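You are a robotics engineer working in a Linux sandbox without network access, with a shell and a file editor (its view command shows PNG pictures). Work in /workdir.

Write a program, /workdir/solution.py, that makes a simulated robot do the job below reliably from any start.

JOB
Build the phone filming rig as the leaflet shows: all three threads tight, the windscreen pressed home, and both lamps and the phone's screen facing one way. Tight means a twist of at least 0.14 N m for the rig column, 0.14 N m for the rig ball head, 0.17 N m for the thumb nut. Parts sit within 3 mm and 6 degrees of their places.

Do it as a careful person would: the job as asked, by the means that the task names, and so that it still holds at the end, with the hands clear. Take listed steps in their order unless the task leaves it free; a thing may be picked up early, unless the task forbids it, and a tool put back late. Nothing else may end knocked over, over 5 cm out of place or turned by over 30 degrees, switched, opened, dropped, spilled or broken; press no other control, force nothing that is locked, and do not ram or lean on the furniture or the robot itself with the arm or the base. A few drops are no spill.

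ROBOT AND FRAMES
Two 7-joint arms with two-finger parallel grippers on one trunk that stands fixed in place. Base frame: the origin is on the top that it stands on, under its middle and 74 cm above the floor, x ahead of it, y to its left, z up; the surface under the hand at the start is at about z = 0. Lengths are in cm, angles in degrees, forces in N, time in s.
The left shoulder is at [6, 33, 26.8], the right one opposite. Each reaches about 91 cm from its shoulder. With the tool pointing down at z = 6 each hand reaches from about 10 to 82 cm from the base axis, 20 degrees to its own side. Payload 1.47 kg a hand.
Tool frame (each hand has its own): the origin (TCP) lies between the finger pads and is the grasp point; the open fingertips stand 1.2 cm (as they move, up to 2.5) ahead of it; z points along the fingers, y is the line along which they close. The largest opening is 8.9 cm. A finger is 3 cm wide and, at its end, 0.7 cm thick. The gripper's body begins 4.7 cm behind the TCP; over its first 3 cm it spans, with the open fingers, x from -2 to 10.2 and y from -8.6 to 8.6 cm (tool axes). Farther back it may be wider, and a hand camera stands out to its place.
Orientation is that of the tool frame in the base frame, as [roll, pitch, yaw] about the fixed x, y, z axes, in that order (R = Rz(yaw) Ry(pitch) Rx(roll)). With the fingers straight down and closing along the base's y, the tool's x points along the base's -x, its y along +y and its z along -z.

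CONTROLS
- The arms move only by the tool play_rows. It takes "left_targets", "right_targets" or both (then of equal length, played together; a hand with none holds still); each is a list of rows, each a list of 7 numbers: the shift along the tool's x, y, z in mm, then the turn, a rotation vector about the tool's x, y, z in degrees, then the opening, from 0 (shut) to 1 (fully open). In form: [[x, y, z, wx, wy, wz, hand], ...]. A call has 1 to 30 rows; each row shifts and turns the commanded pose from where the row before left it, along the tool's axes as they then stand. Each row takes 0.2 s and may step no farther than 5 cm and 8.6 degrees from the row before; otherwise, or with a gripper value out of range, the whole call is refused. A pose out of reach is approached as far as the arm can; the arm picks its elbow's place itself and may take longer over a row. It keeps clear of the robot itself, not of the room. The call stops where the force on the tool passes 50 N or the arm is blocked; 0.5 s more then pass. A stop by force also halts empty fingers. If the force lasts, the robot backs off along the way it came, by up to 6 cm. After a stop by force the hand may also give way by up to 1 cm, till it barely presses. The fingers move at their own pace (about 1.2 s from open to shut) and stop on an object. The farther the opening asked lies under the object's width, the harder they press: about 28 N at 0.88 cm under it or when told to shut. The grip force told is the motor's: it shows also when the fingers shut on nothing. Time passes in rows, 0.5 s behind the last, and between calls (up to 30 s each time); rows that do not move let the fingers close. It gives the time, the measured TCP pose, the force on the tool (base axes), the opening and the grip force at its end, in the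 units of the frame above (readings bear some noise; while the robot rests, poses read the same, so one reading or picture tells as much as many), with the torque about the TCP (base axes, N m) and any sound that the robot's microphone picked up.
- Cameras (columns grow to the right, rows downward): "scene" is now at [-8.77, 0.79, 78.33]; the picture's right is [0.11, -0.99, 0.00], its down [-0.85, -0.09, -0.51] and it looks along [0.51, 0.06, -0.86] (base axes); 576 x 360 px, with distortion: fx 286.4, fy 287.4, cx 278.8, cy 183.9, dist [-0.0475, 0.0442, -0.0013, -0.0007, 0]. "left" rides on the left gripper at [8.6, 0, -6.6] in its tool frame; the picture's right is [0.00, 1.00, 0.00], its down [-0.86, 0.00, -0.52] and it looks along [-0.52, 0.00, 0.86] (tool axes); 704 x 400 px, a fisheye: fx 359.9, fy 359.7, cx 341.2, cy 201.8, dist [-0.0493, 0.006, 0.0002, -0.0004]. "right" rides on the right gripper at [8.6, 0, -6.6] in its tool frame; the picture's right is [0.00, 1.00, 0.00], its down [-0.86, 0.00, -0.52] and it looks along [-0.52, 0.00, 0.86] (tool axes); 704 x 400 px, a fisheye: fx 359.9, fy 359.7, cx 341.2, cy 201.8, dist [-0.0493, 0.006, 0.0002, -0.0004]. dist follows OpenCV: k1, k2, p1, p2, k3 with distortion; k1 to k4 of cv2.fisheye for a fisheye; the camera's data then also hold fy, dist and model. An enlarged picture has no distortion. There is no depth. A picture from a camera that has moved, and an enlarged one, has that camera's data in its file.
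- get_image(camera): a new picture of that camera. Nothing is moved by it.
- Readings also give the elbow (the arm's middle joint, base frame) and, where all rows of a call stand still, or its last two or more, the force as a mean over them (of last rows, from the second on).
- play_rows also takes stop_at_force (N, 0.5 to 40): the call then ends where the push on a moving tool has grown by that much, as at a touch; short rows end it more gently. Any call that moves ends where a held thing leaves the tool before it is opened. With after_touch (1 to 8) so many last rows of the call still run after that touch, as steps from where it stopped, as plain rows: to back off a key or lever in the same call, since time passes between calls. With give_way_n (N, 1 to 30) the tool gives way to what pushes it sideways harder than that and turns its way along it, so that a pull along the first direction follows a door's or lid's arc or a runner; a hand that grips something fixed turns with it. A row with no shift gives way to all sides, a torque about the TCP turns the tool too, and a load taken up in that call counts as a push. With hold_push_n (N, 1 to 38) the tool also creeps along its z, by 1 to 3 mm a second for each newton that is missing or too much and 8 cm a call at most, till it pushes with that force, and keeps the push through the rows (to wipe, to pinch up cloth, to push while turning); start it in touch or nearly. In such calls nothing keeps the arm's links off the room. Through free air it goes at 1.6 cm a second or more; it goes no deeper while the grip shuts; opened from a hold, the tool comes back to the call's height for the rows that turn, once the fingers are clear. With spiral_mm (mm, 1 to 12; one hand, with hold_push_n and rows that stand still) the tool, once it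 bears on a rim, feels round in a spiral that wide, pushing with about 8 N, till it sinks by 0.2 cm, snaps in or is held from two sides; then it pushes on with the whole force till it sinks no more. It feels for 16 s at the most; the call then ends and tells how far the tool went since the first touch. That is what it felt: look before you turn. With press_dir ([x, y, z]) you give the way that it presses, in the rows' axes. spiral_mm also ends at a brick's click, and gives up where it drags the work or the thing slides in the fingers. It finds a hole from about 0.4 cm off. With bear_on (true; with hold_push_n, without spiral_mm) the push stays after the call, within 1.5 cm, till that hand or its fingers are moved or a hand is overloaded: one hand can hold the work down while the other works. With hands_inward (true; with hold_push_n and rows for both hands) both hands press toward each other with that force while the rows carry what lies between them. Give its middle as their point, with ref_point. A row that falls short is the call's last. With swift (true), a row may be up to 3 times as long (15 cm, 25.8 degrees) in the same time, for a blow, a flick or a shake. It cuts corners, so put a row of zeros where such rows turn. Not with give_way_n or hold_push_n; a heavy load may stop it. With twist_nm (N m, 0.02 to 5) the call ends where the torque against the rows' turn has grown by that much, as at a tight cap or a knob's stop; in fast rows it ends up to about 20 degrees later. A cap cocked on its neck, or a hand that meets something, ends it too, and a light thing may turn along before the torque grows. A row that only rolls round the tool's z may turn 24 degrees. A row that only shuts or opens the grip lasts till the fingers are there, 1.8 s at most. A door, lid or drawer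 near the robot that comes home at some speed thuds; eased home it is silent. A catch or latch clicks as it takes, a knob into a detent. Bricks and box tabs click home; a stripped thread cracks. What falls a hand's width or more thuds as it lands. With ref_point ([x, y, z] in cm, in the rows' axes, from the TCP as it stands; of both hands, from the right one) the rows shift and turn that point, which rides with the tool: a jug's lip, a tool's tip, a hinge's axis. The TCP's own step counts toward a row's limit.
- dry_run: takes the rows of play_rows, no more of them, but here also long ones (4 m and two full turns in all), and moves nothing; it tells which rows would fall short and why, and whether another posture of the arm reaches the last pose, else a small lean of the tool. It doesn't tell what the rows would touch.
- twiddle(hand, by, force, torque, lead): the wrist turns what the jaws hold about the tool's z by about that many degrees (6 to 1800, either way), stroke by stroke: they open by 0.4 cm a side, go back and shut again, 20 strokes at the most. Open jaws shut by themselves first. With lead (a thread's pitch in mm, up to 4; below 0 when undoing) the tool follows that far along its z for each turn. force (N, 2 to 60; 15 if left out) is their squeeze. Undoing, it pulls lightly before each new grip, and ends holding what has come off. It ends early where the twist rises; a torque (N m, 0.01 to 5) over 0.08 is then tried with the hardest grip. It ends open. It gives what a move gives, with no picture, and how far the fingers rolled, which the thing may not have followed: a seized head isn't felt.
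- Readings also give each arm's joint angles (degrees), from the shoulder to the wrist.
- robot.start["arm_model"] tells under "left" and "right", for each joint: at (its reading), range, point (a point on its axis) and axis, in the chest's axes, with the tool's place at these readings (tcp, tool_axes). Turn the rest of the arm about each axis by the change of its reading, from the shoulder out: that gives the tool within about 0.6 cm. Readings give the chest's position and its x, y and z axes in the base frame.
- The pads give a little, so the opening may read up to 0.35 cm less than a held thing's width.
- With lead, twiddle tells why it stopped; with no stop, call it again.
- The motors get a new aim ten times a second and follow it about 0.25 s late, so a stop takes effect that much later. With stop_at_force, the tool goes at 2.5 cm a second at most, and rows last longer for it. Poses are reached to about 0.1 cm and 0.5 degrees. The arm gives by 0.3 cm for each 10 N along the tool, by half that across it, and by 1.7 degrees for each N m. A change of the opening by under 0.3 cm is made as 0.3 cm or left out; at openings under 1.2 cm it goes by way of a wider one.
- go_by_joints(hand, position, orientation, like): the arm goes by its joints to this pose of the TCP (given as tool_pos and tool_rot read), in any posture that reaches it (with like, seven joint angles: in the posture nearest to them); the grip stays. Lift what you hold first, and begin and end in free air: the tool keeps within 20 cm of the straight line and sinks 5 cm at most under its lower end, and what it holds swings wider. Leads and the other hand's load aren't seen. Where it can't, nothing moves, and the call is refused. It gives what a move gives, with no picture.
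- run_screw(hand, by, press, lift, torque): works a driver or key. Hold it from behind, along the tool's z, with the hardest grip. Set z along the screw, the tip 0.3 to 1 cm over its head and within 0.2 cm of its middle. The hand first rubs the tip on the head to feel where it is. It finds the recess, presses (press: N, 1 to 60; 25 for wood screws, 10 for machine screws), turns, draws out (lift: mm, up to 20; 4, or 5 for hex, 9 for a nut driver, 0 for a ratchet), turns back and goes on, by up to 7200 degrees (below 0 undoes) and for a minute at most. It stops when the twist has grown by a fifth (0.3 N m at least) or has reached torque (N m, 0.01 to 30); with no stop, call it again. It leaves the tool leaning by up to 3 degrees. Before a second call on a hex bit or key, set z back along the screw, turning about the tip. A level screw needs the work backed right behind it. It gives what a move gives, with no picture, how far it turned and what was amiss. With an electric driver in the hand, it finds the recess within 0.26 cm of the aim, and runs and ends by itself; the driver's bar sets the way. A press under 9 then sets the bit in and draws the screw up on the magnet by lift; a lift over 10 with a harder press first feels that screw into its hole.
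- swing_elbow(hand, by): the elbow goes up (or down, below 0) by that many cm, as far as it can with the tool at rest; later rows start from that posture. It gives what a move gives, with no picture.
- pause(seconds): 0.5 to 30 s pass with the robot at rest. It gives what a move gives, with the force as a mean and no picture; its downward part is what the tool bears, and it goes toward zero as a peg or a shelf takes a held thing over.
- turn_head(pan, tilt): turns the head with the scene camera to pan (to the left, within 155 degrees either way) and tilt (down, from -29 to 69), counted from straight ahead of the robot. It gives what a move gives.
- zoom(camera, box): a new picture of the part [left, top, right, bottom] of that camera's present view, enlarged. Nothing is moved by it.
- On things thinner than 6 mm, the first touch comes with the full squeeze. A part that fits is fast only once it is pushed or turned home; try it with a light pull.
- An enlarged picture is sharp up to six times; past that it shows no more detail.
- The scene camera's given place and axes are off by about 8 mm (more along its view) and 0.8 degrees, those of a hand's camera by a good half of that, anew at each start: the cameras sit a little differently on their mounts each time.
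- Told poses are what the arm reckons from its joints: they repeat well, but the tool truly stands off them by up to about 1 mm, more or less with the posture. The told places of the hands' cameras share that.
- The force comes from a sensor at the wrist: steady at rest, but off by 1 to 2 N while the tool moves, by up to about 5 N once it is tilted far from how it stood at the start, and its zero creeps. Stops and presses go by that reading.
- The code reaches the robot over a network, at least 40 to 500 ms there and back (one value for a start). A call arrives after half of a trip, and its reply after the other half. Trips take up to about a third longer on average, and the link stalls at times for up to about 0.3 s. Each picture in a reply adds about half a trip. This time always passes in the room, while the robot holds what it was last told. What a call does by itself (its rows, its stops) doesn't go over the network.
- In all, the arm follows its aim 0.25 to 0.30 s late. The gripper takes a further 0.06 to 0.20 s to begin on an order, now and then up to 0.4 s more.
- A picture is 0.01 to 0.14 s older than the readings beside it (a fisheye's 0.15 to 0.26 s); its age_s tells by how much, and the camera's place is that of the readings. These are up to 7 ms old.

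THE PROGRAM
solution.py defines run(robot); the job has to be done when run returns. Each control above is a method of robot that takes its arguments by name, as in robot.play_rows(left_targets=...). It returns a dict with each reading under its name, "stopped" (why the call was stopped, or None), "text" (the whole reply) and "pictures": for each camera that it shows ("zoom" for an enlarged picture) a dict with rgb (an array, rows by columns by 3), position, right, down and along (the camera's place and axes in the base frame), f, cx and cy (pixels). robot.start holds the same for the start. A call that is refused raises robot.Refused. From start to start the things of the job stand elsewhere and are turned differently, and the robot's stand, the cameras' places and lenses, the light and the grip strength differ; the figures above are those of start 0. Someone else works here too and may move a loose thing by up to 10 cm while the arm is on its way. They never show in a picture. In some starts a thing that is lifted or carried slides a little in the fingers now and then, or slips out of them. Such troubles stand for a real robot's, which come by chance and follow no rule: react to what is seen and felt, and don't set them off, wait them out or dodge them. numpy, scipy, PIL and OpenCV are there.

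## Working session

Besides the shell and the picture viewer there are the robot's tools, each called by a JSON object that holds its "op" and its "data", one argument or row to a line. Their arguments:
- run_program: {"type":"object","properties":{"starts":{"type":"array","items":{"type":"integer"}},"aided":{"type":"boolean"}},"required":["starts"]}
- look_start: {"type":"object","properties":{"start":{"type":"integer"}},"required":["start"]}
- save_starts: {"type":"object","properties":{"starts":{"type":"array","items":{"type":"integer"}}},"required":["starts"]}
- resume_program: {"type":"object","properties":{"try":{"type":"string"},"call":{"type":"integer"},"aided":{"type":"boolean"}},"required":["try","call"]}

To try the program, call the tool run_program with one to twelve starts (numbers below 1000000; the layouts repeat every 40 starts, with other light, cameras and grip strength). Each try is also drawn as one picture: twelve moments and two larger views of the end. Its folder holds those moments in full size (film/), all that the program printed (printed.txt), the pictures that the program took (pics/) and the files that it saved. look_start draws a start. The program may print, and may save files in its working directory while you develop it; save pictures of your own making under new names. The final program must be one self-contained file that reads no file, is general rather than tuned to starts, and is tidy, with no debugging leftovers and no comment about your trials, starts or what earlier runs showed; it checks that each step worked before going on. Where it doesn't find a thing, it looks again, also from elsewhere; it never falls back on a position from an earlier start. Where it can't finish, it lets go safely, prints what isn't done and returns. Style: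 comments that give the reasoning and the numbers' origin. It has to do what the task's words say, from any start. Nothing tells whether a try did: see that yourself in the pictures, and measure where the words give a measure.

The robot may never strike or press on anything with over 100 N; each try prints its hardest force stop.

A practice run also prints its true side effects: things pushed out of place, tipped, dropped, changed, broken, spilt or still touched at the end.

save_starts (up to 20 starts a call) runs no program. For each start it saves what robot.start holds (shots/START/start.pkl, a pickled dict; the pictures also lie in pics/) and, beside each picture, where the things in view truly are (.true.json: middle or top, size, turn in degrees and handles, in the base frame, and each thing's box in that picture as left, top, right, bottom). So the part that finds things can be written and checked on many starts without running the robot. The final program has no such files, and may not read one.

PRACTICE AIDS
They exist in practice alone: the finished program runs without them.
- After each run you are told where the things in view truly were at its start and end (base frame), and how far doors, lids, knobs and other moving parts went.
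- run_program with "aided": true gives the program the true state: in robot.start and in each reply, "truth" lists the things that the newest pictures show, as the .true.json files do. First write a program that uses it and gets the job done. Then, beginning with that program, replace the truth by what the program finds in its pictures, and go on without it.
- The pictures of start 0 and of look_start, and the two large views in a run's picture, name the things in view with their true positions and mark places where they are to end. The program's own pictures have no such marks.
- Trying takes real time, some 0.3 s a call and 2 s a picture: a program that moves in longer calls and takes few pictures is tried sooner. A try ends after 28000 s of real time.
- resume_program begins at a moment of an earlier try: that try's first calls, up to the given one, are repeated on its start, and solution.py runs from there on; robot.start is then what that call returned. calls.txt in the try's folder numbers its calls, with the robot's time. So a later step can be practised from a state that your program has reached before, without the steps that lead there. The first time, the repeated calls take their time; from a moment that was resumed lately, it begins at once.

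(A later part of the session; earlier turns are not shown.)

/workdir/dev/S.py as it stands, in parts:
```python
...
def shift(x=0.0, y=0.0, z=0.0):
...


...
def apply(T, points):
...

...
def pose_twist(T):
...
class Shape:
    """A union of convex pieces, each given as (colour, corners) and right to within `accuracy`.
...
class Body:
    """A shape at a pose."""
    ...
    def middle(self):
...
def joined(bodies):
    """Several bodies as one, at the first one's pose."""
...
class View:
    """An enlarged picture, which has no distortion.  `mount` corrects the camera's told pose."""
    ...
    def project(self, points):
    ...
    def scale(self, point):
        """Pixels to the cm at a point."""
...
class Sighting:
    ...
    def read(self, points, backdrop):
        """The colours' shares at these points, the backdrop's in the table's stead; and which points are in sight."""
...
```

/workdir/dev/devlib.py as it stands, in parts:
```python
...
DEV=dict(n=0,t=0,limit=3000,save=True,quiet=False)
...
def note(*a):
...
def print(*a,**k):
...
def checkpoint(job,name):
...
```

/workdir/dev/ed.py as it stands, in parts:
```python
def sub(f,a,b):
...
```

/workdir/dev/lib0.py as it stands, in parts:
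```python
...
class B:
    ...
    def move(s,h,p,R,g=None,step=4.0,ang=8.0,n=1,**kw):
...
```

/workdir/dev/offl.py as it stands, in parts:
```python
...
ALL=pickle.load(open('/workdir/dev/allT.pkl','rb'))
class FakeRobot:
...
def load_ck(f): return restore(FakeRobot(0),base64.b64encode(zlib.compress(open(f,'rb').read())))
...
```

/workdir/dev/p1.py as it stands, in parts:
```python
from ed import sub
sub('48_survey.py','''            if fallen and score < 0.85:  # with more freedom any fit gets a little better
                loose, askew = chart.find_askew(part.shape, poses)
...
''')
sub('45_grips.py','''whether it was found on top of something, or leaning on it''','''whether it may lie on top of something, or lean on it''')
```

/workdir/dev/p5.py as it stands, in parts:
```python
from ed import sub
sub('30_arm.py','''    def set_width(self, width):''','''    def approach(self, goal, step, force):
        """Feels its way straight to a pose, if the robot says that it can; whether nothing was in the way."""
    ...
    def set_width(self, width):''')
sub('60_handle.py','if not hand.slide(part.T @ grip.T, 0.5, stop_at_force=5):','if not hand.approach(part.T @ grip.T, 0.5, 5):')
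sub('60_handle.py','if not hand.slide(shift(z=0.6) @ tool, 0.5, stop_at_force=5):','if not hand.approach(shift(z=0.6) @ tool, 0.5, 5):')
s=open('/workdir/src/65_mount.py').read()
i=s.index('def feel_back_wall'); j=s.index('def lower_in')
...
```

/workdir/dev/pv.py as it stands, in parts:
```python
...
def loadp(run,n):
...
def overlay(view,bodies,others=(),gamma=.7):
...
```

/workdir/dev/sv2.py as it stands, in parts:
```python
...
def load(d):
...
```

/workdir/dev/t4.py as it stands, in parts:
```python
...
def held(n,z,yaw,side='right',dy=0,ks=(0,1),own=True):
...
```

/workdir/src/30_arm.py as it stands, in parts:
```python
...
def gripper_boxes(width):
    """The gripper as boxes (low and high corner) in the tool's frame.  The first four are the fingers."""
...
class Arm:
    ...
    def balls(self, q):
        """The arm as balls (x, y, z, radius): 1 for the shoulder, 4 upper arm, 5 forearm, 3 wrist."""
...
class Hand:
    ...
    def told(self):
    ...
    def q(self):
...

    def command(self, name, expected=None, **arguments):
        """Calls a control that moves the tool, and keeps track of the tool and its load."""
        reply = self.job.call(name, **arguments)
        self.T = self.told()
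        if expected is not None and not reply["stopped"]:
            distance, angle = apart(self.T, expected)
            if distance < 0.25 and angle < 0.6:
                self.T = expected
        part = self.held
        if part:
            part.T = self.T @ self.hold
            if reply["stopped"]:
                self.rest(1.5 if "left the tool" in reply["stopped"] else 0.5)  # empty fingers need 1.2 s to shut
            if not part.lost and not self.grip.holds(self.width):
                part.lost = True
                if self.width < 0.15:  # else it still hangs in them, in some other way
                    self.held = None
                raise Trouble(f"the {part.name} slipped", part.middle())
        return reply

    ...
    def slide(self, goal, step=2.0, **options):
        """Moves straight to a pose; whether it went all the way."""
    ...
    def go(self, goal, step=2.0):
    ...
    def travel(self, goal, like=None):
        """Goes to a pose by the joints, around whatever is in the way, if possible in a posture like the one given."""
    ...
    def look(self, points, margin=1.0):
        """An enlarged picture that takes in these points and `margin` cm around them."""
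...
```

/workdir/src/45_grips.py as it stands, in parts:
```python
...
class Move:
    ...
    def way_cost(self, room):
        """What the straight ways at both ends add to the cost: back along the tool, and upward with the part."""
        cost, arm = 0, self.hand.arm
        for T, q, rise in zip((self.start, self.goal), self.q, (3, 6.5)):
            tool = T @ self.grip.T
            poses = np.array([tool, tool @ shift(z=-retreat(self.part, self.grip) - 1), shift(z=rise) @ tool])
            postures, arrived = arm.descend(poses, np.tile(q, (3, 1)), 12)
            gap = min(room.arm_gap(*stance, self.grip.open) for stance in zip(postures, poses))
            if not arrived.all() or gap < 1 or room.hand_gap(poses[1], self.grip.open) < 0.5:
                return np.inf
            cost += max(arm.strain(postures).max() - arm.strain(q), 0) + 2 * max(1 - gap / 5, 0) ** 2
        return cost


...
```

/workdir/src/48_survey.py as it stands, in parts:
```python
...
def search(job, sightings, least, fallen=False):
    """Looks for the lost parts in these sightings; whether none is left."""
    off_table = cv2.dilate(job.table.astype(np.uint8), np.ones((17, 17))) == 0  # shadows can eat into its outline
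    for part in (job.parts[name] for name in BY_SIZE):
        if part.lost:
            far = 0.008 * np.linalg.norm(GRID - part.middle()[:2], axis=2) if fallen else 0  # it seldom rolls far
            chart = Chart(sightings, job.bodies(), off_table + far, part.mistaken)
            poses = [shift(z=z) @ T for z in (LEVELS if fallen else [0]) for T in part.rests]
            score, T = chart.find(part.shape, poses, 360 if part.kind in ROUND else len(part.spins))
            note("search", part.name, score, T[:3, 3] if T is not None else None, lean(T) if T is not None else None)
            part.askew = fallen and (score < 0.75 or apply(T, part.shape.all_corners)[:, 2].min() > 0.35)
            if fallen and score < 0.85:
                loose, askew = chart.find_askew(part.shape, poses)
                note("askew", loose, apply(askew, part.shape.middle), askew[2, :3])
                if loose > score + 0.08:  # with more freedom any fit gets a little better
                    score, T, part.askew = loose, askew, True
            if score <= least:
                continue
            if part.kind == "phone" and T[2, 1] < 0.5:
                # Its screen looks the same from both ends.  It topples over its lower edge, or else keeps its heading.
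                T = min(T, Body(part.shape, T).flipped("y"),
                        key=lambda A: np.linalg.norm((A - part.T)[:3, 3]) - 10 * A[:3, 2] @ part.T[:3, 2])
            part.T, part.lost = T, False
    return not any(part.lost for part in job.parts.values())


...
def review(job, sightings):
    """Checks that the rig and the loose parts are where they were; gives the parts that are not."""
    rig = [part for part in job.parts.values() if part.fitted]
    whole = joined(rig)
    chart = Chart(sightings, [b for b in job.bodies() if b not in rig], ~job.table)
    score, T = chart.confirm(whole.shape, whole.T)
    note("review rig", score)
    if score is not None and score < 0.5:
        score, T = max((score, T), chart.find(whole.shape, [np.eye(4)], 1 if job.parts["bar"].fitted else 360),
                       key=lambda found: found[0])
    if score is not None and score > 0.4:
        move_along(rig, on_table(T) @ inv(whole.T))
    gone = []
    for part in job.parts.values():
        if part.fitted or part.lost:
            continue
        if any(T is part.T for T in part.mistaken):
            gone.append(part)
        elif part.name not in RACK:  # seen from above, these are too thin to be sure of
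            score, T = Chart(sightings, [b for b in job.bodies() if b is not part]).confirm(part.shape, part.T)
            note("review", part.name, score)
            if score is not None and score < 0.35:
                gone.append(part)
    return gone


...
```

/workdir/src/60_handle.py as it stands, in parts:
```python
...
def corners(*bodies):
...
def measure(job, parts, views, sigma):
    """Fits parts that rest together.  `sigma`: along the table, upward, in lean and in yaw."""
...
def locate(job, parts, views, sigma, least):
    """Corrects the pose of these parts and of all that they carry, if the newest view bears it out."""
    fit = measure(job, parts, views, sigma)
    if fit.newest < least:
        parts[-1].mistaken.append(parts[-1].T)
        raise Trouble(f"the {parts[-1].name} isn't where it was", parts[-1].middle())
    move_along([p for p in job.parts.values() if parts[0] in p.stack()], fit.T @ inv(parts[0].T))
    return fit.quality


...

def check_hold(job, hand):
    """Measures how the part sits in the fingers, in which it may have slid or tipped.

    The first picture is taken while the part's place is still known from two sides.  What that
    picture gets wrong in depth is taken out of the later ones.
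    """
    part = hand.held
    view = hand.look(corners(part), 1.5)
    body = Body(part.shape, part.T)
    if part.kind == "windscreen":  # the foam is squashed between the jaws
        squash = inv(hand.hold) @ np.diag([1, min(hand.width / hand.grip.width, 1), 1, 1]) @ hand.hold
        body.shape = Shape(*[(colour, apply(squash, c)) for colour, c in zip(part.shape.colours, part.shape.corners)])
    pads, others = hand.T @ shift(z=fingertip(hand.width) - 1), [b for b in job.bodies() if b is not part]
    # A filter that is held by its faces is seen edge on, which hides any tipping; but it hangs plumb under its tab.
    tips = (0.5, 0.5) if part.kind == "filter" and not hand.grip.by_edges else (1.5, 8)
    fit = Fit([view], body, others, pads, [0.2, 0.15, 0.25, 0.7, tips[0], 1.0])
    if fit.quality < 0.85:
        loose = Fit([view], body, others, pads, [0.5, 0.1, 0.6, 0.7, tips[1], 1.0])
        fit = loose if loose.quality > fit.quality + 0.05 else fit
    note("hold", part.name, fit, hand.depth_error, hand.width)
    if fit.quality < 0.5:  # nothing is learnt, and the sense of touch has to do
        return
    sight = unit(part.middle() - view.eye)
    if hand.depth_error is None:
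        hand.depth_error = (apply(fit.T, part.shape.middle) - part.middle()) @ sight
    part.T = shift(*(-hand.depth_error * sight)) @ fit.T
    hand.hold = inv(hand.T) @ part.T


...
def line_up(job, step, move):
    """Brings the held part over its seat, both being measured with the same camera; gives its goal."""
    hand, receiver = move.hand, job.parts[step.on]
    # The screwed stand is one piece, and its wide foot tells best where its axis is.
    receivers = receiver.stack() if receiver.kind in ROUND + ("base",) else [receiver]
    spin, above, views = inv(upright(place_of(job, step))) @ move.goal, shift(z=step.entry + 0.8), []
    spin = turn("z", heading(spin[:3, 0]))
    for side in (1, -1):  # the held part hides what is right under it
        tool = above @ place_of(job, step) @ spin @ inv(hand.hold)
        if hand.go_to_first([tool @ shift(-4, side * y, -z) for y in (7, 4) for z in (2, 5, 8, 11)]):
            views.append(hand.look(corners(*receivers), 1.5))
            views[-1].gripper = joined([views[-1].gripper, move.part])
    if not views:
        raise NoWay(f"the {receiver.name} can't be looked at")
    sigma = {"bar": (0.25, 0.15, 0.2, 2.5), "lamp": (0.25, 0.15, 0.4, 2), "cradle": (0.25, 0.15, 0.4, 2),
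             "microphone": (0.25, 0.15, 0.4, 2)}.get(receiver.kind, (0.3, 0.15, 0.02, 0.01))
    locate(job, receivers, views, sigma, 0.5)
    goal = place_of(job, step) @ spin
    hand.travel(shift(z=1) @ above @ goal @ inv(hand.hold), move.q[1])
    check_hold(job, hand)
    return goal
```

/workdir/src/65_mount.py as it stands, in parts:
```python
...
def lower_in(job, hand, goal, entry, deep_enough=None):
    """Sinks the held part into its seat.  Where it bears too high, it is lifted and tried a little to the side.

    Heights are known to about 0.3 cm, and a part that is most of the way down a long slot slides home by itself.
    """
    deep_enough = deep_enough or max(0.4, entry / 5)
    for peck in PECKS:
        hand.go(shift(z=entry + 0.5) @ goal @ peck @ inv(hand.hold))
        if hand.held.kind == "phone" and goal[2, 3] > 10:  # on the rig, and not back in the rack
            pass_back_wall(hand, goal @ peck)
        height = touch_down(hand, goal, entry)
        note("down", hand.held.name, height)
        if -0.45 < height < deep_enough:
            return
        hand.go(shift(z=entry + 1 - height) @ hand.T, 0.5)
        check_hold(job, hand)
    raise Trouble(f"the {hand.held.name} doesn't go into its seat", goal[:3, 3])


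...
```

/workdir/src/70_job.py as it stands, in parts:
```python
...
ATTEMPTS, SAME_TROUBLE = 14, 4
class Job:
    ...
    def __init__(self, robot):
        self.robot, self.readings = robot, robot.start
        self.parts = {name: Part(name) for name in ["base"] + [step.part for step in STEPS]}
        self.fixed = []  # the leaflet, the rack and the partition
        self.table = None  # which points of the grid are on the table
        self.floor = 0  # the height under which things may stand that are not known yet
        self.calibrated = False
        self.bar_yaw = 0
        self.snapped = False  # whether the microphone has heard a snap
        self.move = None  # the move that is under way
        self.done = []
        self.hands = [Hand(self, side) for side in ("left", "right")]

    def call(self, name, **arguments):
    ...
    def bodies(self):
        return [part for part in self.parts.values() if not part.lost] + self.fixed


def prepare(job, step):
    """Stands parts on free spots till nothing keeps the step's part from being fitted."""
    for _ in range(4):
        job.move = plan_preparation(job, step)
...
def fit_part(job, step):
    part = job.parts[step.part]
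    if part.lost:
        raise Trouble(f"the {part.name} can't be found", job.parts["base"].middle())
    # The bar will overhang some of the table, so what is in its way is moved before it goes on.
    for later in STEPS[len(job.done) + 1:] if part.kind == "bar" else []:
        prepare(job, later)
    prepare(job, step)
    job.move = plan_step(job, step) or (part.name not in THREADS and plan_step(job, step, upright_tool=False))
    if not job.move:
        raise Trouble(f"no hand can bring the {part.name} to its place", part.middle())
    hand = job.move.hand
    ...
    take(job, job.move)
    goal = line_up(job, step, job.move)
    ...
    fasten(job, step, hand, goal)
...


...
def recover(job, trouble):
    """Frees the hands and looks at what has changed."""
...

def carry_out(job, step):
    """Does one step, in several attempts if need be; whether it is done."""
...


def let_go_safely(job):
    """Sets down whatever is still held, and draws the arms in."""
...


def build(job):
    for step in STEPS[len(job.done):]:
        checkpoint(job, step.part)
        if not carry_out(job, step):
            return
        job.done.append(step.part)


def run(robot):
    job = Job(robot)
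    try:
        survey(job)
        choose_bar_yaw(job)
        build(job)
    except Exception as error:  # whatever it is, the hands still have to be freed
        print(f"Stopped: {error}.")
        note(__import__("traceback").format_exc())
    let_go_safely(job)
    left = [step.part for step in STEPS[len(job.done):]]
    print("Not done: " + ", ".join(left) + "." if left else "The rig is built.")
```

View /workdir/dev/v.png

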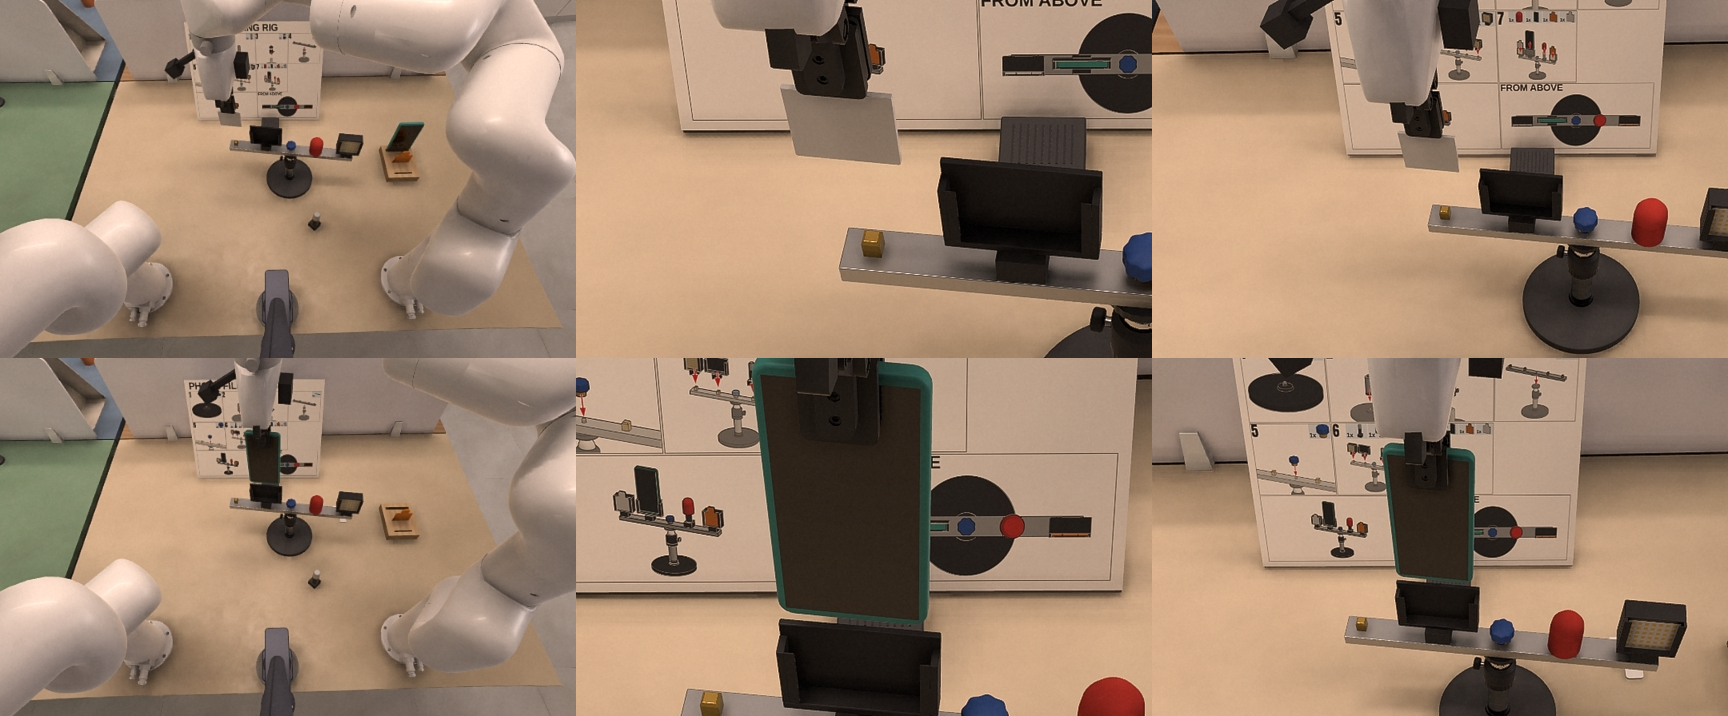

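```bash
cd /workdir/dev && export OMP_NUM_THREADS=1 OPENBLAS_NUM_THREADS=1 && python3 - <<'E'
from offl import *
for n in range(40):
    r=FakeRobot(n); v=View(r.start['pictures']['scene'],np.eye(4)); b=[t['centre'] for t in ALL[n] if 'base' in t['name']][0]
    P=np.array([[b[0]+x,b[1]+y,z] for x in(-6,6) for y in(-18,18) for z in(15,40)]); uv=v.project(P)
    print(n,uv.min(0).round(),uv.max(0).round(),r.start.get('head pan, tilt'),end=' | ')
E
python3 - <<'E'
from ed import sub
sub('60_handle.py','''def check_hold(job, hand):
    """Measures how the part sits in the fingers, in which it may have slid or tipped.

    The first picture is taken while the part's place is still known from two sides.  What that
    picture gets wrong in depth is taken out of the later ones.
    """
    part = hand.held
    view = hand.look(corners(part), 1.5)
    body = Body(part.shape, part.T)
''','''def look_from_head(job, hand):
    """The head's view of the held part over its seat, or None if the rig can't be made out in it.

    That camera is told up to 2 cm off.  So its picture is placed by the rig, and then by the seat's own part.
    """
    rig = [part for part in job.parts.values() if part.fitted]
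    receiver = min(rig, key=lambda part: np.linalg.norm((part.middle() - hand.held.middle())[:2]))
    whole = View(job.robot.start["pictures"]["scene"], np.eye(4))
    uv, pad = whole.project(corners(hand.held, receiver)), 3.5 * whole.scale(receiver.middle())
    region = np.clip([uv.min(0) - pad, uv.max(0) + pad], 0, whole.size)
    if (region[1] - region[0]).min() < 2 * pad:
        return None
    picture = job.call("zoom", camera="scene", box=region.ravel().tolist())["pictures"]["zoom"]
    arms = joined([h.outline() for h in job.hands])
    view = View(picture, job.head_mount, joined([arms, hand.held]))

    def place(T, parts, sigma):
        view.T = T
        fit = measure(job, parts, [view], sigma)
        view.T = parts[0].T @ inv(fit.T) @ T
        return fit.quality > 0.65

    first = view.T
    if not (any(place(first @ shift(x, y), rig, (0.8, 0.8, 0.6, 0.6)) for y in (0, 1.5, -1.5) for x in (0, 1.5, -1.5))
            and place(view.T, [receiver], (0.15, 0.15, 0.05, 0.05))):
        return None
    job.head_mount, view.gripper = inv(view.told) @ view.T, arms
    return view


def check_hold(job, hand):
    """Measures how the part sits in the fingers, in which it may have slid or tipped.

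    The first picture is taken while the part's place is still known from two sides.  What that
    picture gets wrong in depth is taken out of the later ones.  The hand sees the phone and the
    filters edge on and can't tell a slide from a tilt, so over the rig the head looks at them too.
    """
    part = hand.held
    view = hand.look(corners(part), 1.5)
    body = Body(part.shape, part.T)
''')
sub('60_handle.py','''    # A filter that is held by its faces is seen edge on, which hides any tipping; but it hangs plumb under its tab.
    tips = (0.5, 0.5) if part.kind == "filter" and not hand.grip.by_edges else (1.5, 8)
''','''    face_on = part.name in RACK and part.T[2, 3] > job.parts["bar"].T[2, 3] and look_from_head(job, hand)
    if face_on:
        fit = Fit([view, face_on], body, others, pads, [0.4, 0.15, 0.7, 0.7, 4, 1.0])
        note("hold2", part.name, fit, fit.newest, [e.sure.sum() for e in fit.edges], hand.width)
        if min(fit.quality, fit.newest) > 0.7:
            part.T, hand.hold = fit.T, inv(hand.T) @ fit.T
            return
    tips = (0.5, 0.5) if part.kind == "filter" and not hand.grip.by_edges else (1.5, 8)  # it hangs plumb under its tab
''')
sub('60_handle.py','''    hand.travel(shift(z=1) @ above @ goal @ inv(hand.hold), move.q[1])
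''','''    hand.travel(shift(z=1.6) @ above @ goal @ inv(hand.hold), move.q[1])  # it may have slid down by 2 cm
''')
sub('45_grips.py','(3, 6.5)):','(3, 7.2)):')
sub('60_handle.py','''    if fit.newest < least:
''','''    if fit.newest < least or fit.count < 30:
''')
sub('30_arm.py','''    def command(self, name, expected=None, **arguments):''','''    def outline(self):
        """The arm and its gripper, for what they hide from the head."""
        pieces = ([apply(self.T, box(*b.T)) for b in gripper_boxes(self.width)]
                  + [box(r, r, r, 0.9 * r) + centre for *centre, r in self.arm.balls(self.q)[2:]])
        return Body(Shape(*[("gripper", piece) for piece in pieces]), np.eye(4))

    def command(self, name, expected=None, **arguments):''')
sub('65_mount.py','''        hand.go(shift(z=entry + 0.5) @ goal @ peck @ inv(hand.hold))
''','''        hand.slide(shift(z=entry + 0.5) @ goal @ peck @ inv(hand.hold), 0.5, stop_at_force=5)
''')
sub('70_job.py','''        self.bar_yaw = 0
''','''        self.head_mount = np.eye(4)  # how the head's camera truly sits against its told pose
        self.bar_yaw = 0
''')
# a part knocked off the rig
sub('48_survey.py','''    """Checks that the rig and the loose parts are where they were; gives the parts that are not."""
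    rig = [part for part in job.parts.values() if part.fitted]
''','''    """Checks that the rig and the parts are where they were; gives the parts that are not."""
    present = [part for part in job.parts.values() if not part.lost]
    missed = [part for part in present if any(T is part.T for T in part.mistaken)]  # by a close look
    rig = [part for part in present if part.fitted]
''')
sub('48_survey.py','''    gone = []
    for part in job.parts.values():
        if part.fitted or part.lost:
            continue
        if any(T is part.T for T in part.mistaken):
            gone.append(part)
        elif part.name not in RACK:  # seen from above, these are too thin to be sure of
            score, T''','''    gone = [part for part in missed if not part.fitted]
    for part in present:
        # Of the rig, only what sits on a peg can come off.  The rack's things are too thin to be sure of from above.
        if part.on is job.parts["bar"] if part.fitted else part not in missed and part.name not in RACK:
            score, T''')
sub('48_survey.py','''            if score is not None and score < 0.35:
                gone.append(part)''','''            if score is not None and score < 0.35 and (part in missed or not part.fitted):
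                gone.append(part)''')
sub('48_survey.py','''            part.T, part.lost = T, False
    return not any''','''            part.T, part.lost, part.on = T, False, None
    return not any''')
sub('70_job.py','''    for later in STEPS[len(job.done) + 1:] if part.kind == "bar" else []:''','''    for later in job.steps_left()[1:] if part.kind == "bar" else []:''')
sub('70_job.py','''        return [part for part in self.parts.values() if not part.lost] + self.fixed
''','''        return [part for part in self.parts.values() if not part.lost] + self.fixed

    def steps_left(self):
        """The steps that are not done, or whose part has come off again."""
        return [step for step in STEPS if not (step.part in self.done and self.parts[step.part].fitted)]
''')
s=open('/workdir/src/70_job.py').read()
a=s.index('def carry_out'); b=s.index('def let_go_safely'); c=s.index('def build'); d=s.index('def run')
s=s[:a]+'''def build(job):
    """Works through the steps, each in several attempts if need be, till all are done or one is given up."""
    troubles = collections.defaultdict(collections.Counter)
    while job.steps_left():
        step = job.steps_left()[0]
        checkpoint(job, step.part)
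        try:
            fit_part(job, step)
            job.done.append(step.part)
        except Trouble as trouble:
            print(f"Fitting the {step.part}: {trouble}.")
            count = troubles[step.part]
            count[str(trouble)] += 1
            recover(job, trouble)
            # A thread that has caught can't be taken off again by a mere lift.
            if (count.total() >= ATTEMPTS or count[str(trouble)] >= SAME_TROUBLE or job.parts[step.part].fitted
                    or any(hand.held for hand in job.hands)):
                return


'''+s[b:c]+s[d:]
s=s.replace('left = [step.part for step in STEPS[len(job.done):]]','left = [step.part for step in job.steps_left()]')
open('/workdir/src/70_job.py','w').write(s)
E
cat > t41.py <<'E'
from pv import *
DEV['quiet']=False
for r,n,name in (('035',862,'white filter'),('036',1495,'phone')):
  d=pickle.load(open(f'/workdir/runs/{r}_start345/head.pkl','rb')); v=loadp('034_start345',n); ims=[]
  for k in (36,48):
    job=load_ck('/workdir/runs/034_start345/ck_phone.pkl'); job.readings=d['r']; job.robot.start['pictures']['scene']=d['full']; h=job.hands[1]; h.T=v.tool; job.hands[0].T=job.hands[0].told()
    for m in('lamp 1','microphone','windscreen','white filter'): job.parts[m].on=None; job.parts[m].lost=True
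    p=job.parts[name]; p.lost=False; p.T=v.parts[name].T; h.held=p; h.hold=inv(h.T)@p.T
    job.call=lambda *a,**kw: dict(pictures=dict(zoom=d[k]))
    t=time.time(); hv=look_from_head(job,h); print(time.time()-t,pose_twist(job.head_mount).round(3))
    fit=Fit([hv],p,[b for b in job.bodies() if b is not p],h.T@shift(z=1.4),[0.4,.15,.7,.7,4,1]); note(fit,fit.spread,apply(fit.T,p.shape.middle)); p.T=fit.T
    ims.append(overlay(hv,[b for b in job.parts.values() if not b.lost]))
  cv2.imwrite(f'v{r[-1]}.png',np.hstack(ims))
cv2.imwrite('v.png',np.vstack([cv2.imread('v5.png'),cv2.imread('v6.png')]))
E
python3 t41.py
```

```text
0 [184.  55.] [375. 181.] [6.3, 59.3] | 1 [136.  37.] [358. 202.] [-19.2, 64.1] | 2 [174.  26.] [376. 158.] [-6.6, 66.4] | 3 [203.  84.] [351. 180.] [-5.5, 59.6] | 4 [181.  52.] [354. 162.] [3.6, 62.7] | 5 [215.  44.] [404. 181.] [12.7, 60.7] | 6 [194.  53.] [364. 167.] [6.2, 62.2] | 7 [184.  48.] [344. 179.] [21.9, 59.2] | 8 [176.  33.] [371. 162.] [-6.2, 62.6] | 9 [195.  41.] [383. 159.] [-2.9, 62.7] | 10 [145.  -3.] [365. 138.] [-4.4, 69.5] | 11 [220.  63.] [378. 183.] [17.8, 63.7] | 12 [164.  58.] [327. 170.] [8.7, 61.1] | 13 [200.  69.] [366. 174.] [-4.1, 60.5] | 14 [197.  58.] [364. 169.] [6.7, 61.8] | 15 [139.  17.] [327. 187.] [-32.8, 59.7] | 16 [233.  58.] [405. 186.] [15.5, 60.4] | 17 [165.  10.] [364. 165.] [-18.0, 63.0] | 18 [175.  64.] [339. 163.] [0.8, 62.3] | 19 [175.  67.] [357. 180.] [3.3, 59.0] | 20 [149.  50.] [306. 171.] [-18.2, 64.5] | 21 [227.  21.] [414. 172.] [22.0, 63.2] | 22 [150.  43.] [350. 163.] [0.4, 61.5] | 23 [170.  29.] [349. 170.] [-19.4, 62.7] | 24 [196.  50.] [369. 178.] [-14.5, 60.3] | 25 [223.  68.] [404. 178.] [2.7, 59.5] | 26 [179.  22.] [385. 156.] [-4.6, 63.2] | 27 [204.  75.] [360. 179.] [7.1, 60.0] | 28 [185.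  62.] [340. 170.] [-9.4, 62.6] | 29 [182.  84.] [334. 174.] [0.7, 60.0] | 30 [214.  70.] [372. 180.] [9.8, 60.2] | 31 [194.  62.] [352. 165.] [4.8, 62.6] | 32 [153.  33.] [327. 176.] [-23.7, 62.4] | 33 [197.  57.] [375. 180.] [-9.1, 59.6] | 34 [182.  45.] [365. 164.] [5.0, 62.2] | 35 [204.  99.] [354. 193.] [-5.1, 56.5] | 36 [215.  35.] [408. 160.] [-3.9, 62.4] | 37 [221.  59.] [390. 167.] [-4.8, 64.8] | 38 [211.  57.] [385. 169.] [5.0, 61.6] | 39 [196. -14.] [409. 157.] [20.4, 64.4] | Traceback (most recent call last):
  File "/workdir/dev/t41.py", line 6, in <module>
    job=load_ck('/workdir/runs/034_start345/ck_phone.pkl'); job.readings=d['r']; job.robot.start['pictures']['scene']=d['full']; h=job.hands[1]; h.T=v.tool; job.hands[0].T=job.hands[0].told()
                                                                                                                                                                            ~~~~~~~~~~~~~~~~~^^
  File "/workdir/src/30_arm.py", line 271, in told
    return pose(self.bias + self.reading("tool_pos"),
                            ~~~~~~~~~~~~^^^^^^^^^^^^
  File "/workdir/src/30_arm.py", line 268, in reading
    return self.job.readings[f"{self.side}_{name}"]
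           ~~~~~~~~~~~~~~~~~^^^^^^^^^^^^^^^^^^^^^^^
KeyError: 'left_tool_pos'
```

```bash
cd /workdir && ls && ls dev && wc -l src/* && cat dev/t41.py && cat dev/build.sh
```

```text
dev
pics
runs
shots
solution.py
src
start0
S.py
allT.pkl
blob.py
build.sh
ck.py
ck.sh
ck2.py
devlib.py
devlib_old.py
drop.py
e1.py
e10.py
e2.py
e20.py
e21.py
e22.py
e23.py
e3.py
e4.py
e5.py
e6.py
e7.py
e8.py
e9.py
ed.py
exp_data.py
exp_present.py
fa.txt
fake.py
fake_out.txt
fb.txt
grid.py
grid2.py
kin0.py
layouts.py
leafchk.py
lib0.py
m0.png
m1.png
m2.png
m3.png
mont.py
offl.py
p1.py
p2.py
p3.py
p4.py
p5.py
pv.py
shapefit.py
short.py
sm.py
src_bak1
src_bak2
src_bak3
src_bak4
src_bak5
src_bak6
sv.py
sv2.py
t1.py
t10.py
t11.py
t2.py
t20.py
t21.py
t22.py
t23.py
t24.py
t25.py
t26.py
t27.py
t3.py
t30.py
t31.py
t32.py
t33.py
t34.py
t35.py
t36.py
t37.py
t38.py
t39.py
t4.py
t40.py
t41.py
t5.py
t6.py
t7.py
t8.py
t9.py
v.png
v0.png
v1.png
v2.png
vis.py
    97 src/00_head.py
   101 src/10_shape.py
    61 src/15_parts.py
   247 src/20_fit.py
   489 src/30_arm.py
   276 src/35_find.py
    34 src/40_calib.py
   184 src/45_grips.py
   176 src/48_survey.py
   216 src/50_plan.py
   256 src/60_handle.py
   213 src/65_mount.py
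   169 src/70_job.py
  2519 total
from pv import *
DEV['quiet']=False
for r,n,name in (('035',862,'white filter'),('036',1495,'phone')):
  d=pickle.load(open(f'/workdir/runs/{r}_start345/head.pkl','rb')); v=loadp('034_start345',n); ims=[]
  for k in (36,48):
    job=load_ck('/workdir/runs/034_start345/ck_phone.pkl'); job.readings=d['r']; job.robot.start['pictures']['scene']=d['full']; h=job.hands[1]; h.T=v.tool; job.hands[0].T=job.hands[0].told()
    for m in('lamp 1','microphone','windscreen','white filter'): job.parts[m].on=None; job.parts[m].lost=True
    p=job.parts[name]; p.lost=False; p.T=v.parts[name].T; h.held=p; h.hold=inv(h.T)@p.T
    job.call=lambda *a,**kw: dict(pictures=dict(zoom=d[k]))
    t=time.time(); hv=look_from_head(job,h); print(time.time()-t,pose_twist(job.head_mount).round(3))
    fit=Fit([hv],p,[b for b in job.bodies() if b is not p],h.T@shift(z=1.4),[0.4,.15,.7,.7,4,1]); note(fit,fit.spread,apply(fit.T,p.shape.middle)); p.T=fit.T
    ims.append(overlay(hv,[b for b in job.parts.values() if not b.lost]))
  cv2.imwrite(f'v{r[-1]}.png',np.hstack(ims))
cv2.imwrite('v.png',np.vstack([cv2.imread('v5.png'),cv2.imread('v6.png')]))
#!/bin/bash
# usage: build.sh [extra files appended]
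cd /workdir; cat src/*.py "$@" > solution.py; cat src/*.py > dev/S.py
```

```bash
cd /workdir && cat src/60_handle.py
```

```text
# ---------------------------------------------------------------- taking, carrying and letting go

def corners(*bodies):
    return np.concatenate([apply(b.T, b.shape.all_corners) for b in bodies])


def measure(job, parts, views, sigma):
    """Fits parts that rest together.  `sigma`: along the table, upward, in lean and in yaw."""
    along, up, tilt, yaw = sigma
    body = joined(parts) if len(parts) > 1 else parts[0]
    others = [b for b in job.bodies() if b not in parts and all(b is not hand.held for hand in job.hands)]
    fit = Fit(views, body, others, pose(body.middle()), [along, along, up, tilt, tilt, yaw])
    note("measure", parts[-1].name, len(views), fit, fit.newest)
    return fit


def locate(job, parts, views, sigma, least):
    """Corrects the pose of these parts and of all that they carry, if the newest view bears it out."""
    fit = measure(job, parts, views, sigma)
    if fit.newest < least or fit.count < 30:
        parts[-1].mistaken.append(parts[-1].T)
        raise Trouble(f"the {parts[-1].name} isn't where it was", parts[-1].middle())
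    move_along([p for p in job.parts.values() if parts[0] in p.stack()], fit.T @ inv(parts[0].T))
    return fit.quality


def look_from_the_side(hand, part, tool):
    """A view of a part from over a pose of the tool, with the wrist rolled aside; in a list, empty if there is none."""
    roll = -hand.arm.roll_sense * np.sign(hand.arm.solve([tool], hand.q)[0][0, 6] or 1)  # toward the middle of its range
    poses = [tool @ shift(z=-extra) @ turn("z", a * roll) for a in (110, -110, 70, -70, 0) for extra in (4, 9)]
    return [hand.look(corners(part), 2)] if hand.go_to_first(poses) else []


def check_way_round(job, hand, part, views):
    """Some parts have much the same outline end for end or back to front, so the colours have to agree as well."""
    chart = Chart([Sighting(view, hand.table_colour, POST) for view in views], [b for b in job.bodies() if b is not part])
    poses = [part.T, part.reversed()]
    if part.kind == "phone":  # only the lenses on its back tell which end is its top
        back_shows = any(apply(inv(part.T), view.eye)[1] > 3 for view in views)
        poses[1:] = [part.flipped(axis) for axis in ("zy" if back_shows else "z")]
    (present, _), *others = (chart.confirm(part.shape, T) for T in poses)
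    score, T = max(others, key=lambda found: found[0] or 0)
    note("way round", present, [s for s, _ in others])
    if score and score > (present or 1) + 0.04:
        part.T = T
        raise Trouble(f"the {part.name} is the other way round")


def feel_for_support(hand, grip):
    """Sets the fingertips so that, once shut, they end half a mm over what a flat part lies on."""
    advance = (fingertip(grip.width) - fingertip(grip.open)) * -hand.T[2, 2]
    hand.slide(shift(z=-advance - 0.8) @ hand.T, 0.04, stop_at_force=3)
    note("support", box_floor(hand.T, gripper_boxes(grip.open)[:2]), hand.rest())
    hand.go(shift(z=advance + 0.05) @ hand.T, 0.2)


def take(job, move):
    """Grips a part and lifts it.  One picture can't tell depth well, so it is first seen from two sides."""
    part, hand, grip = move.part, move.hand, move.grip
    hand.claim_room()
    hand.set_width(grip.open)
    before = grip.T @ shift(z=-retreat(part, grip))
    views = look_from_the_side(hand, part, part.T @ before)
    doubt = 4 if part.askew else 1  # the table tells a part's height and lean better than a picture does
    roughly, finely = (0.6, 0.1 * doubt, doubt, part.yaw_for(0.4)), (0.2, 0.15, 0.5 * doubt, part.yaw_for(0.1))
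    if views:
        locate(job, [part], views, roughly, 0.55)
    hand.travel(part.T @ before, move.q[0])
    views.append(hand.look(corners(part), 1.5))
    seen = locate(job, [part], views, finely if len(views) > 1 else roughly, 0.6)
    if part.kind == "phone" and part.failed or seen < 0.9 and (len(part.spins) == 1 or lean(part.T) > 45):
        check_way_round(job, hand, part, views)
    hand.go(part.T @ before)
    if not hand.approach(part.T @ grip.T, 0.5, 5):
        raise Trouble(f"the fingers met something at the {part.name}", part.middle())
    if grip.by_edges:
        feel_for_support(hand, grip)
    hand.set_width(0)
    note("width", hand.width, hand.reading("grip_force"), hand.force)
    if not grip.holds(hand.width):
        hand.set_width(grip.open)
        raise Trouble(f"the fingers missed the {part.name}", part.middle())
    hand.held, hand.grip, hand.origin = part, grip, part.T
    hand.hold, hand.depth_error = inv(hand.T) @ part.T, None
    check_hold(job, hand)
    if not hand.slide(shift(z=3) @ hand.T, 0.4, stop_at_force=12):  # the heaviest part weighs 2.2 N
        raise Trouble(f"the {part.name} is caught on something", part.middle())


def look_from_head(job, hand):
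    """The head's view of the held part over its seat, or None if the rig can't be made out in it.

    That camera is told up to 2 cm off.  So its picture is placed by the rig, and then by the seat's own part.
    """
    rig = [part for part in job.parts.values() if part.fitted]
    receiver = min(rig, key=lambda part: np.linalg.norm((part.middle() - hand.held.middle())[:2]))
    whole = View(job.robot.start["pictures"]["scene"], np.eye(4))
    uv, pad = whole.project(corners(hand.held, receiver)), 3.5 * whole.scale(receiver.middle())
    region = np.clip([uv.min(0) - pad, uv.max(0) + pad], 0, whole.size)
    if (region[1] - region[0]).min() < 2 * pad:
        return None
    picture = job.call("zoom", camera="scene", box=region.ravel().tolist())["pictures"]["zoom"]
    arms = joined([h.outline() for h in job.hands])
    view = View(picture, job.head_mount, joined([arms, hand.held]))

    def place(T, parts, sigma):
        view.T = T
        fit = measure(job, parts, [view], sigma)
        view.T = parts[0].T @ inv(fit.T) @ T
        return fit.quality > 0.65

    first = view.T
    if not (any(place(first @ shift(x, y), rig, (0.8, 0.8, 0.6, 0.6)) for y in (0, 1.5, -1.5) for x in (0, 1.5, -1.5))
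            and place(view.T, [receiver], (0.15, 0.15, 0.05, 0.05))):
        return None
    job.head_mount, view.gripper = inv(view.told) @ view.T, arms
    return view


def check_hold(job, hand):
    """Measures how the part sits in the fingers, in which it may have slid or tipped.

    The first picture is taken while the part's place is still known from two sides.  What that
    picture gets wrong in depth is taken out of the later ones.  The hand sees the phone and the
    filters edge on and can't tell a slide from a tilt, so over the rig the head looks at them too.
    """
    part = hand.held
    view = hand.look(corners(part), 1.5)
    body = Body(part.shape, part.T)
    if part.kind == "windscreen":  # the foam is squashed between the jaws
        squash = inv(hand.hold) @ np.diag([1, min(hand.width / hand.grip.width, 1), 1, 1]) @ hand.hold
        body.shape = Shape(*[(colour, apply(squash, c)) for colour, c in zip(part.shape.colours, part.shape.corners)])
    pads, others = hand.T @ shift(z=fingertip(hand.width) - 1), [b for b in job.bodies() if b is not part]
    face_on = part.name in RACK and part.T[2, 3] > job.parts["bar"].T[2, 3] and look_from_head(job, hand)
    if face_on:
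        fit = Fit([view, face_on], body, others, pads, [0.4, 0.15, 0.7, 0.7, 4, 1.0])
        note("hold2", part.name, fit, fit.newest, [e.sure.sum() for e in fit.edges], hand.width)
        if min(fit.quality, fit.newest) > 0.7:
            part.T, hand.hold = fit.T, inv(hand.T) @ fit.T
            return
    tips = (0.5, 0.5) if part.kind == "filter" and not hand.grip.by_edges else (1.5, 8)  # it hangs plumb under its tab
    fit = Fit([view], body, others, pads, [0.2, 0.15, 0.25, 0.7, tips[0], 1.0])
    if fit.quality < 0.85:
        loose = Fit([view], body, others, pads, [0.5, 0.1, 0.6, 0.7, tips[1], 1.0])
        fit = loose if loose.quality > fit.quality + 0.05 else fit
    note("hold", part.name, fit, hand.depth_error, hand.width)
    if fit.quality < 0.5:  # nothing is learnt, and the sense of touch has to do
        return
    sight = unit(part.middle() - view.eye)
    if hand.depth_error is None:
        hand.depth_error = (apply(fit.T, part.shape.middle) - part.middle()) @ sight
    part.T = shift(*(-hand.depth_error * sight)) @ fit.T
    hand.hold = inv(hand.T) @ part.T


def open_hand(hand):
    hand.held = None
    hand.set_width(hand.grip.open)


def draw_back(hand, part):
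    hand.go(hand.T @ shift(z=-retreat(part, hand.grip) - 1), 1.0)


def check_rest(job, hand, part):
    """Checks that a part that has been let go is at its pose, to 3 mm and 4 degrees."""
    def is_off(fit):
        return (fit.quality < 0.55 or np.linalg.norm(apply(fit.T, part.shape.middle) - part.middle()) > 0.3
                or apart(fit.T, part.T)[1] > 4)

    views = [hand.look(corners(part), 2)]
    if is_off(measure(job, [part], views, (0.2, 0.2, 1, 2))):
        views += look_from_the_side(hand, part, hand.T)
        fit = measure(job, [part], views, (0.4, 0.4, 4, 4))
        if is_off(fit):
            part.T, part.lost = fit.T, fit.quality < 0.55
            raise Trouble(f"the {part.name} doesn't sit as it should", part.middle())


def put_down(job, hand, goal, posture):
    """Sets the held part on the table, or back where it was."""
    part = hand.held
    hand.travel(shift(z=5) @ goal @ inv(hand.hold), posture)
    check_hold(job, hand)
    tool = goal @ inv(hand.hold)
    if hand.approach(shift(z=0.6) @ tool, 0.5, 5):
        hand.slide(shift(z=-0.5) @ tool, 0.05, stop_at_force=2.5)
    elif goal is not hand.origin:
        raise Trouble("something is in the way on the table", goal[:3, 3])
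    note("put down", (hand.T - tool)[:3, 3], hand.force)
    open_hand(hand)
    part.T = goal
    if goal is not hand.origin:
        part.T, part.askew = shift(z=-corners(part)[:, 2].min()) @ goal, False
    draw_back(hand, part)
    if part.kind == "bar" and lean(goal) > 20:  # it has rolled on by itself
        part.lost = True
        look_again(job, part.middle())
    else:
        locate(job, [part], [hand.look(corners(part), 1.5)], (0.3, 0.1, 0.5, 3), 0.55)


def set_aside(job, hand):
    """Lowers the held part, just as it hangs, on any free spot that the hand can reach.  It may topple there."""
    part = hand.held
    lowered = shift(*-part.middle()[:2], 4 - corners(part)[:, 2].min()) @ hand.T
    hand.go_to_first([spot @ turn("z", a) @ lowered for spot in free_spots(job, part) for a in range(0, 360, 60)] + [hand.T])
    hand.slide(shift(z=-corners(part)[:, 2].min() - 1) @ hand.T, 0.15, stop_at_force=4)
    open_hand(hand)
    draw_back(hand, part)
    part.mistaken.append(part.T)


def drag(job, move):
    """Presses on a part with the shut fingers and draws it along.  Rubber holds better than the table does."""
    part, hand = move.part, move.hand
    hand.claim_room()
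    hand.set_width(0)
    tool = shift(z=0.7) @ part.T @ move.grip.T
    hand.travel(tool @ shift(z=-3), move.q[0])
    if hand.approach(tool, 0.5, 5) and not hand.slide(shift(z=-1.4) @ tool, 0.04, stop_at_force=3):
        before = hand.T
        hand.go(shift(z=-0.1) @ hand.T)  # some 4 N more, by the arm's give
        note("drag", hand.rest(), (hand.T - tool)[2, 3] + 0.7)
        hand.slide(shift(*(move.goal - part.T)[:2, 3]) @ hand.T, 0.5, stop_at_force=12)
        note("dragged", hand.rest(), (hand.T - before)[:3, 3])
        part.T = shift(*(hand.T - before)[:2, 3]) @ part.T
        hand.go(shift(z=0.8) @ hand.T)
    hand.go(hand.T @ shift(z=-4), 1.0)
    part.mistaken.append(part.T)
    look_again(job, part.middle())


def line_up(job, step, move):
    """Brings the held part over its seat, both being measured with the same camera; gives its goal."""
    hand, receiver = move.hand, job.parts[step.on]
    # The screwed stand is one piece, and its wide foot tells best where its axis is.
    receivers = receiver.stack() if receiver.kind in ROUND + ("base",) else [receiver]
    spin, above, views = inv(upright(place_of(job, step))) @ move.goal, shift(z=step.entry + 0.8), []
    spin = turn("z", heading(spin[:3, 0]))
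    for side in (1, -1):  # the held part hides what is right under it
        tool = above @ place_of(job, step) @ spin @ inv(hand.hold)
        if hand.go_to_first([tool @ shift(-4, side * y, -z) for y in (7, 4) for z in (2, 5, 8, 11)]):
            views.append(hand.look(corners(*receivers), 1.5))
            views[-1].gripper = joined([views[-1].gripper, move.part])
    if not views:
        raise NoWay(f"the {receiver.name} can't be looked at")
    sigma = {"bar": (0.25, 0.15, 0.2, 2.5), "lamp": (0.25, 0.15, 0.4, 2), "cradle": (0.25, 0.15, 0.4, 2),
             "microphone": (0.25, 0.15, 0.4, 2)}.get(receiver.kind, (0.3, 0.15, 0.02, 0.01))
    locate(job, receivers, views, sigma, 0.5)
    goal = place_of(job, step) @ spin
    hand.travel(shift(z=1.6) @ above @ goal @ inv(hand.hold), move.q[1])  # it may have slid down by 2 cm
    check_hold(job, hand)
    return goal
```

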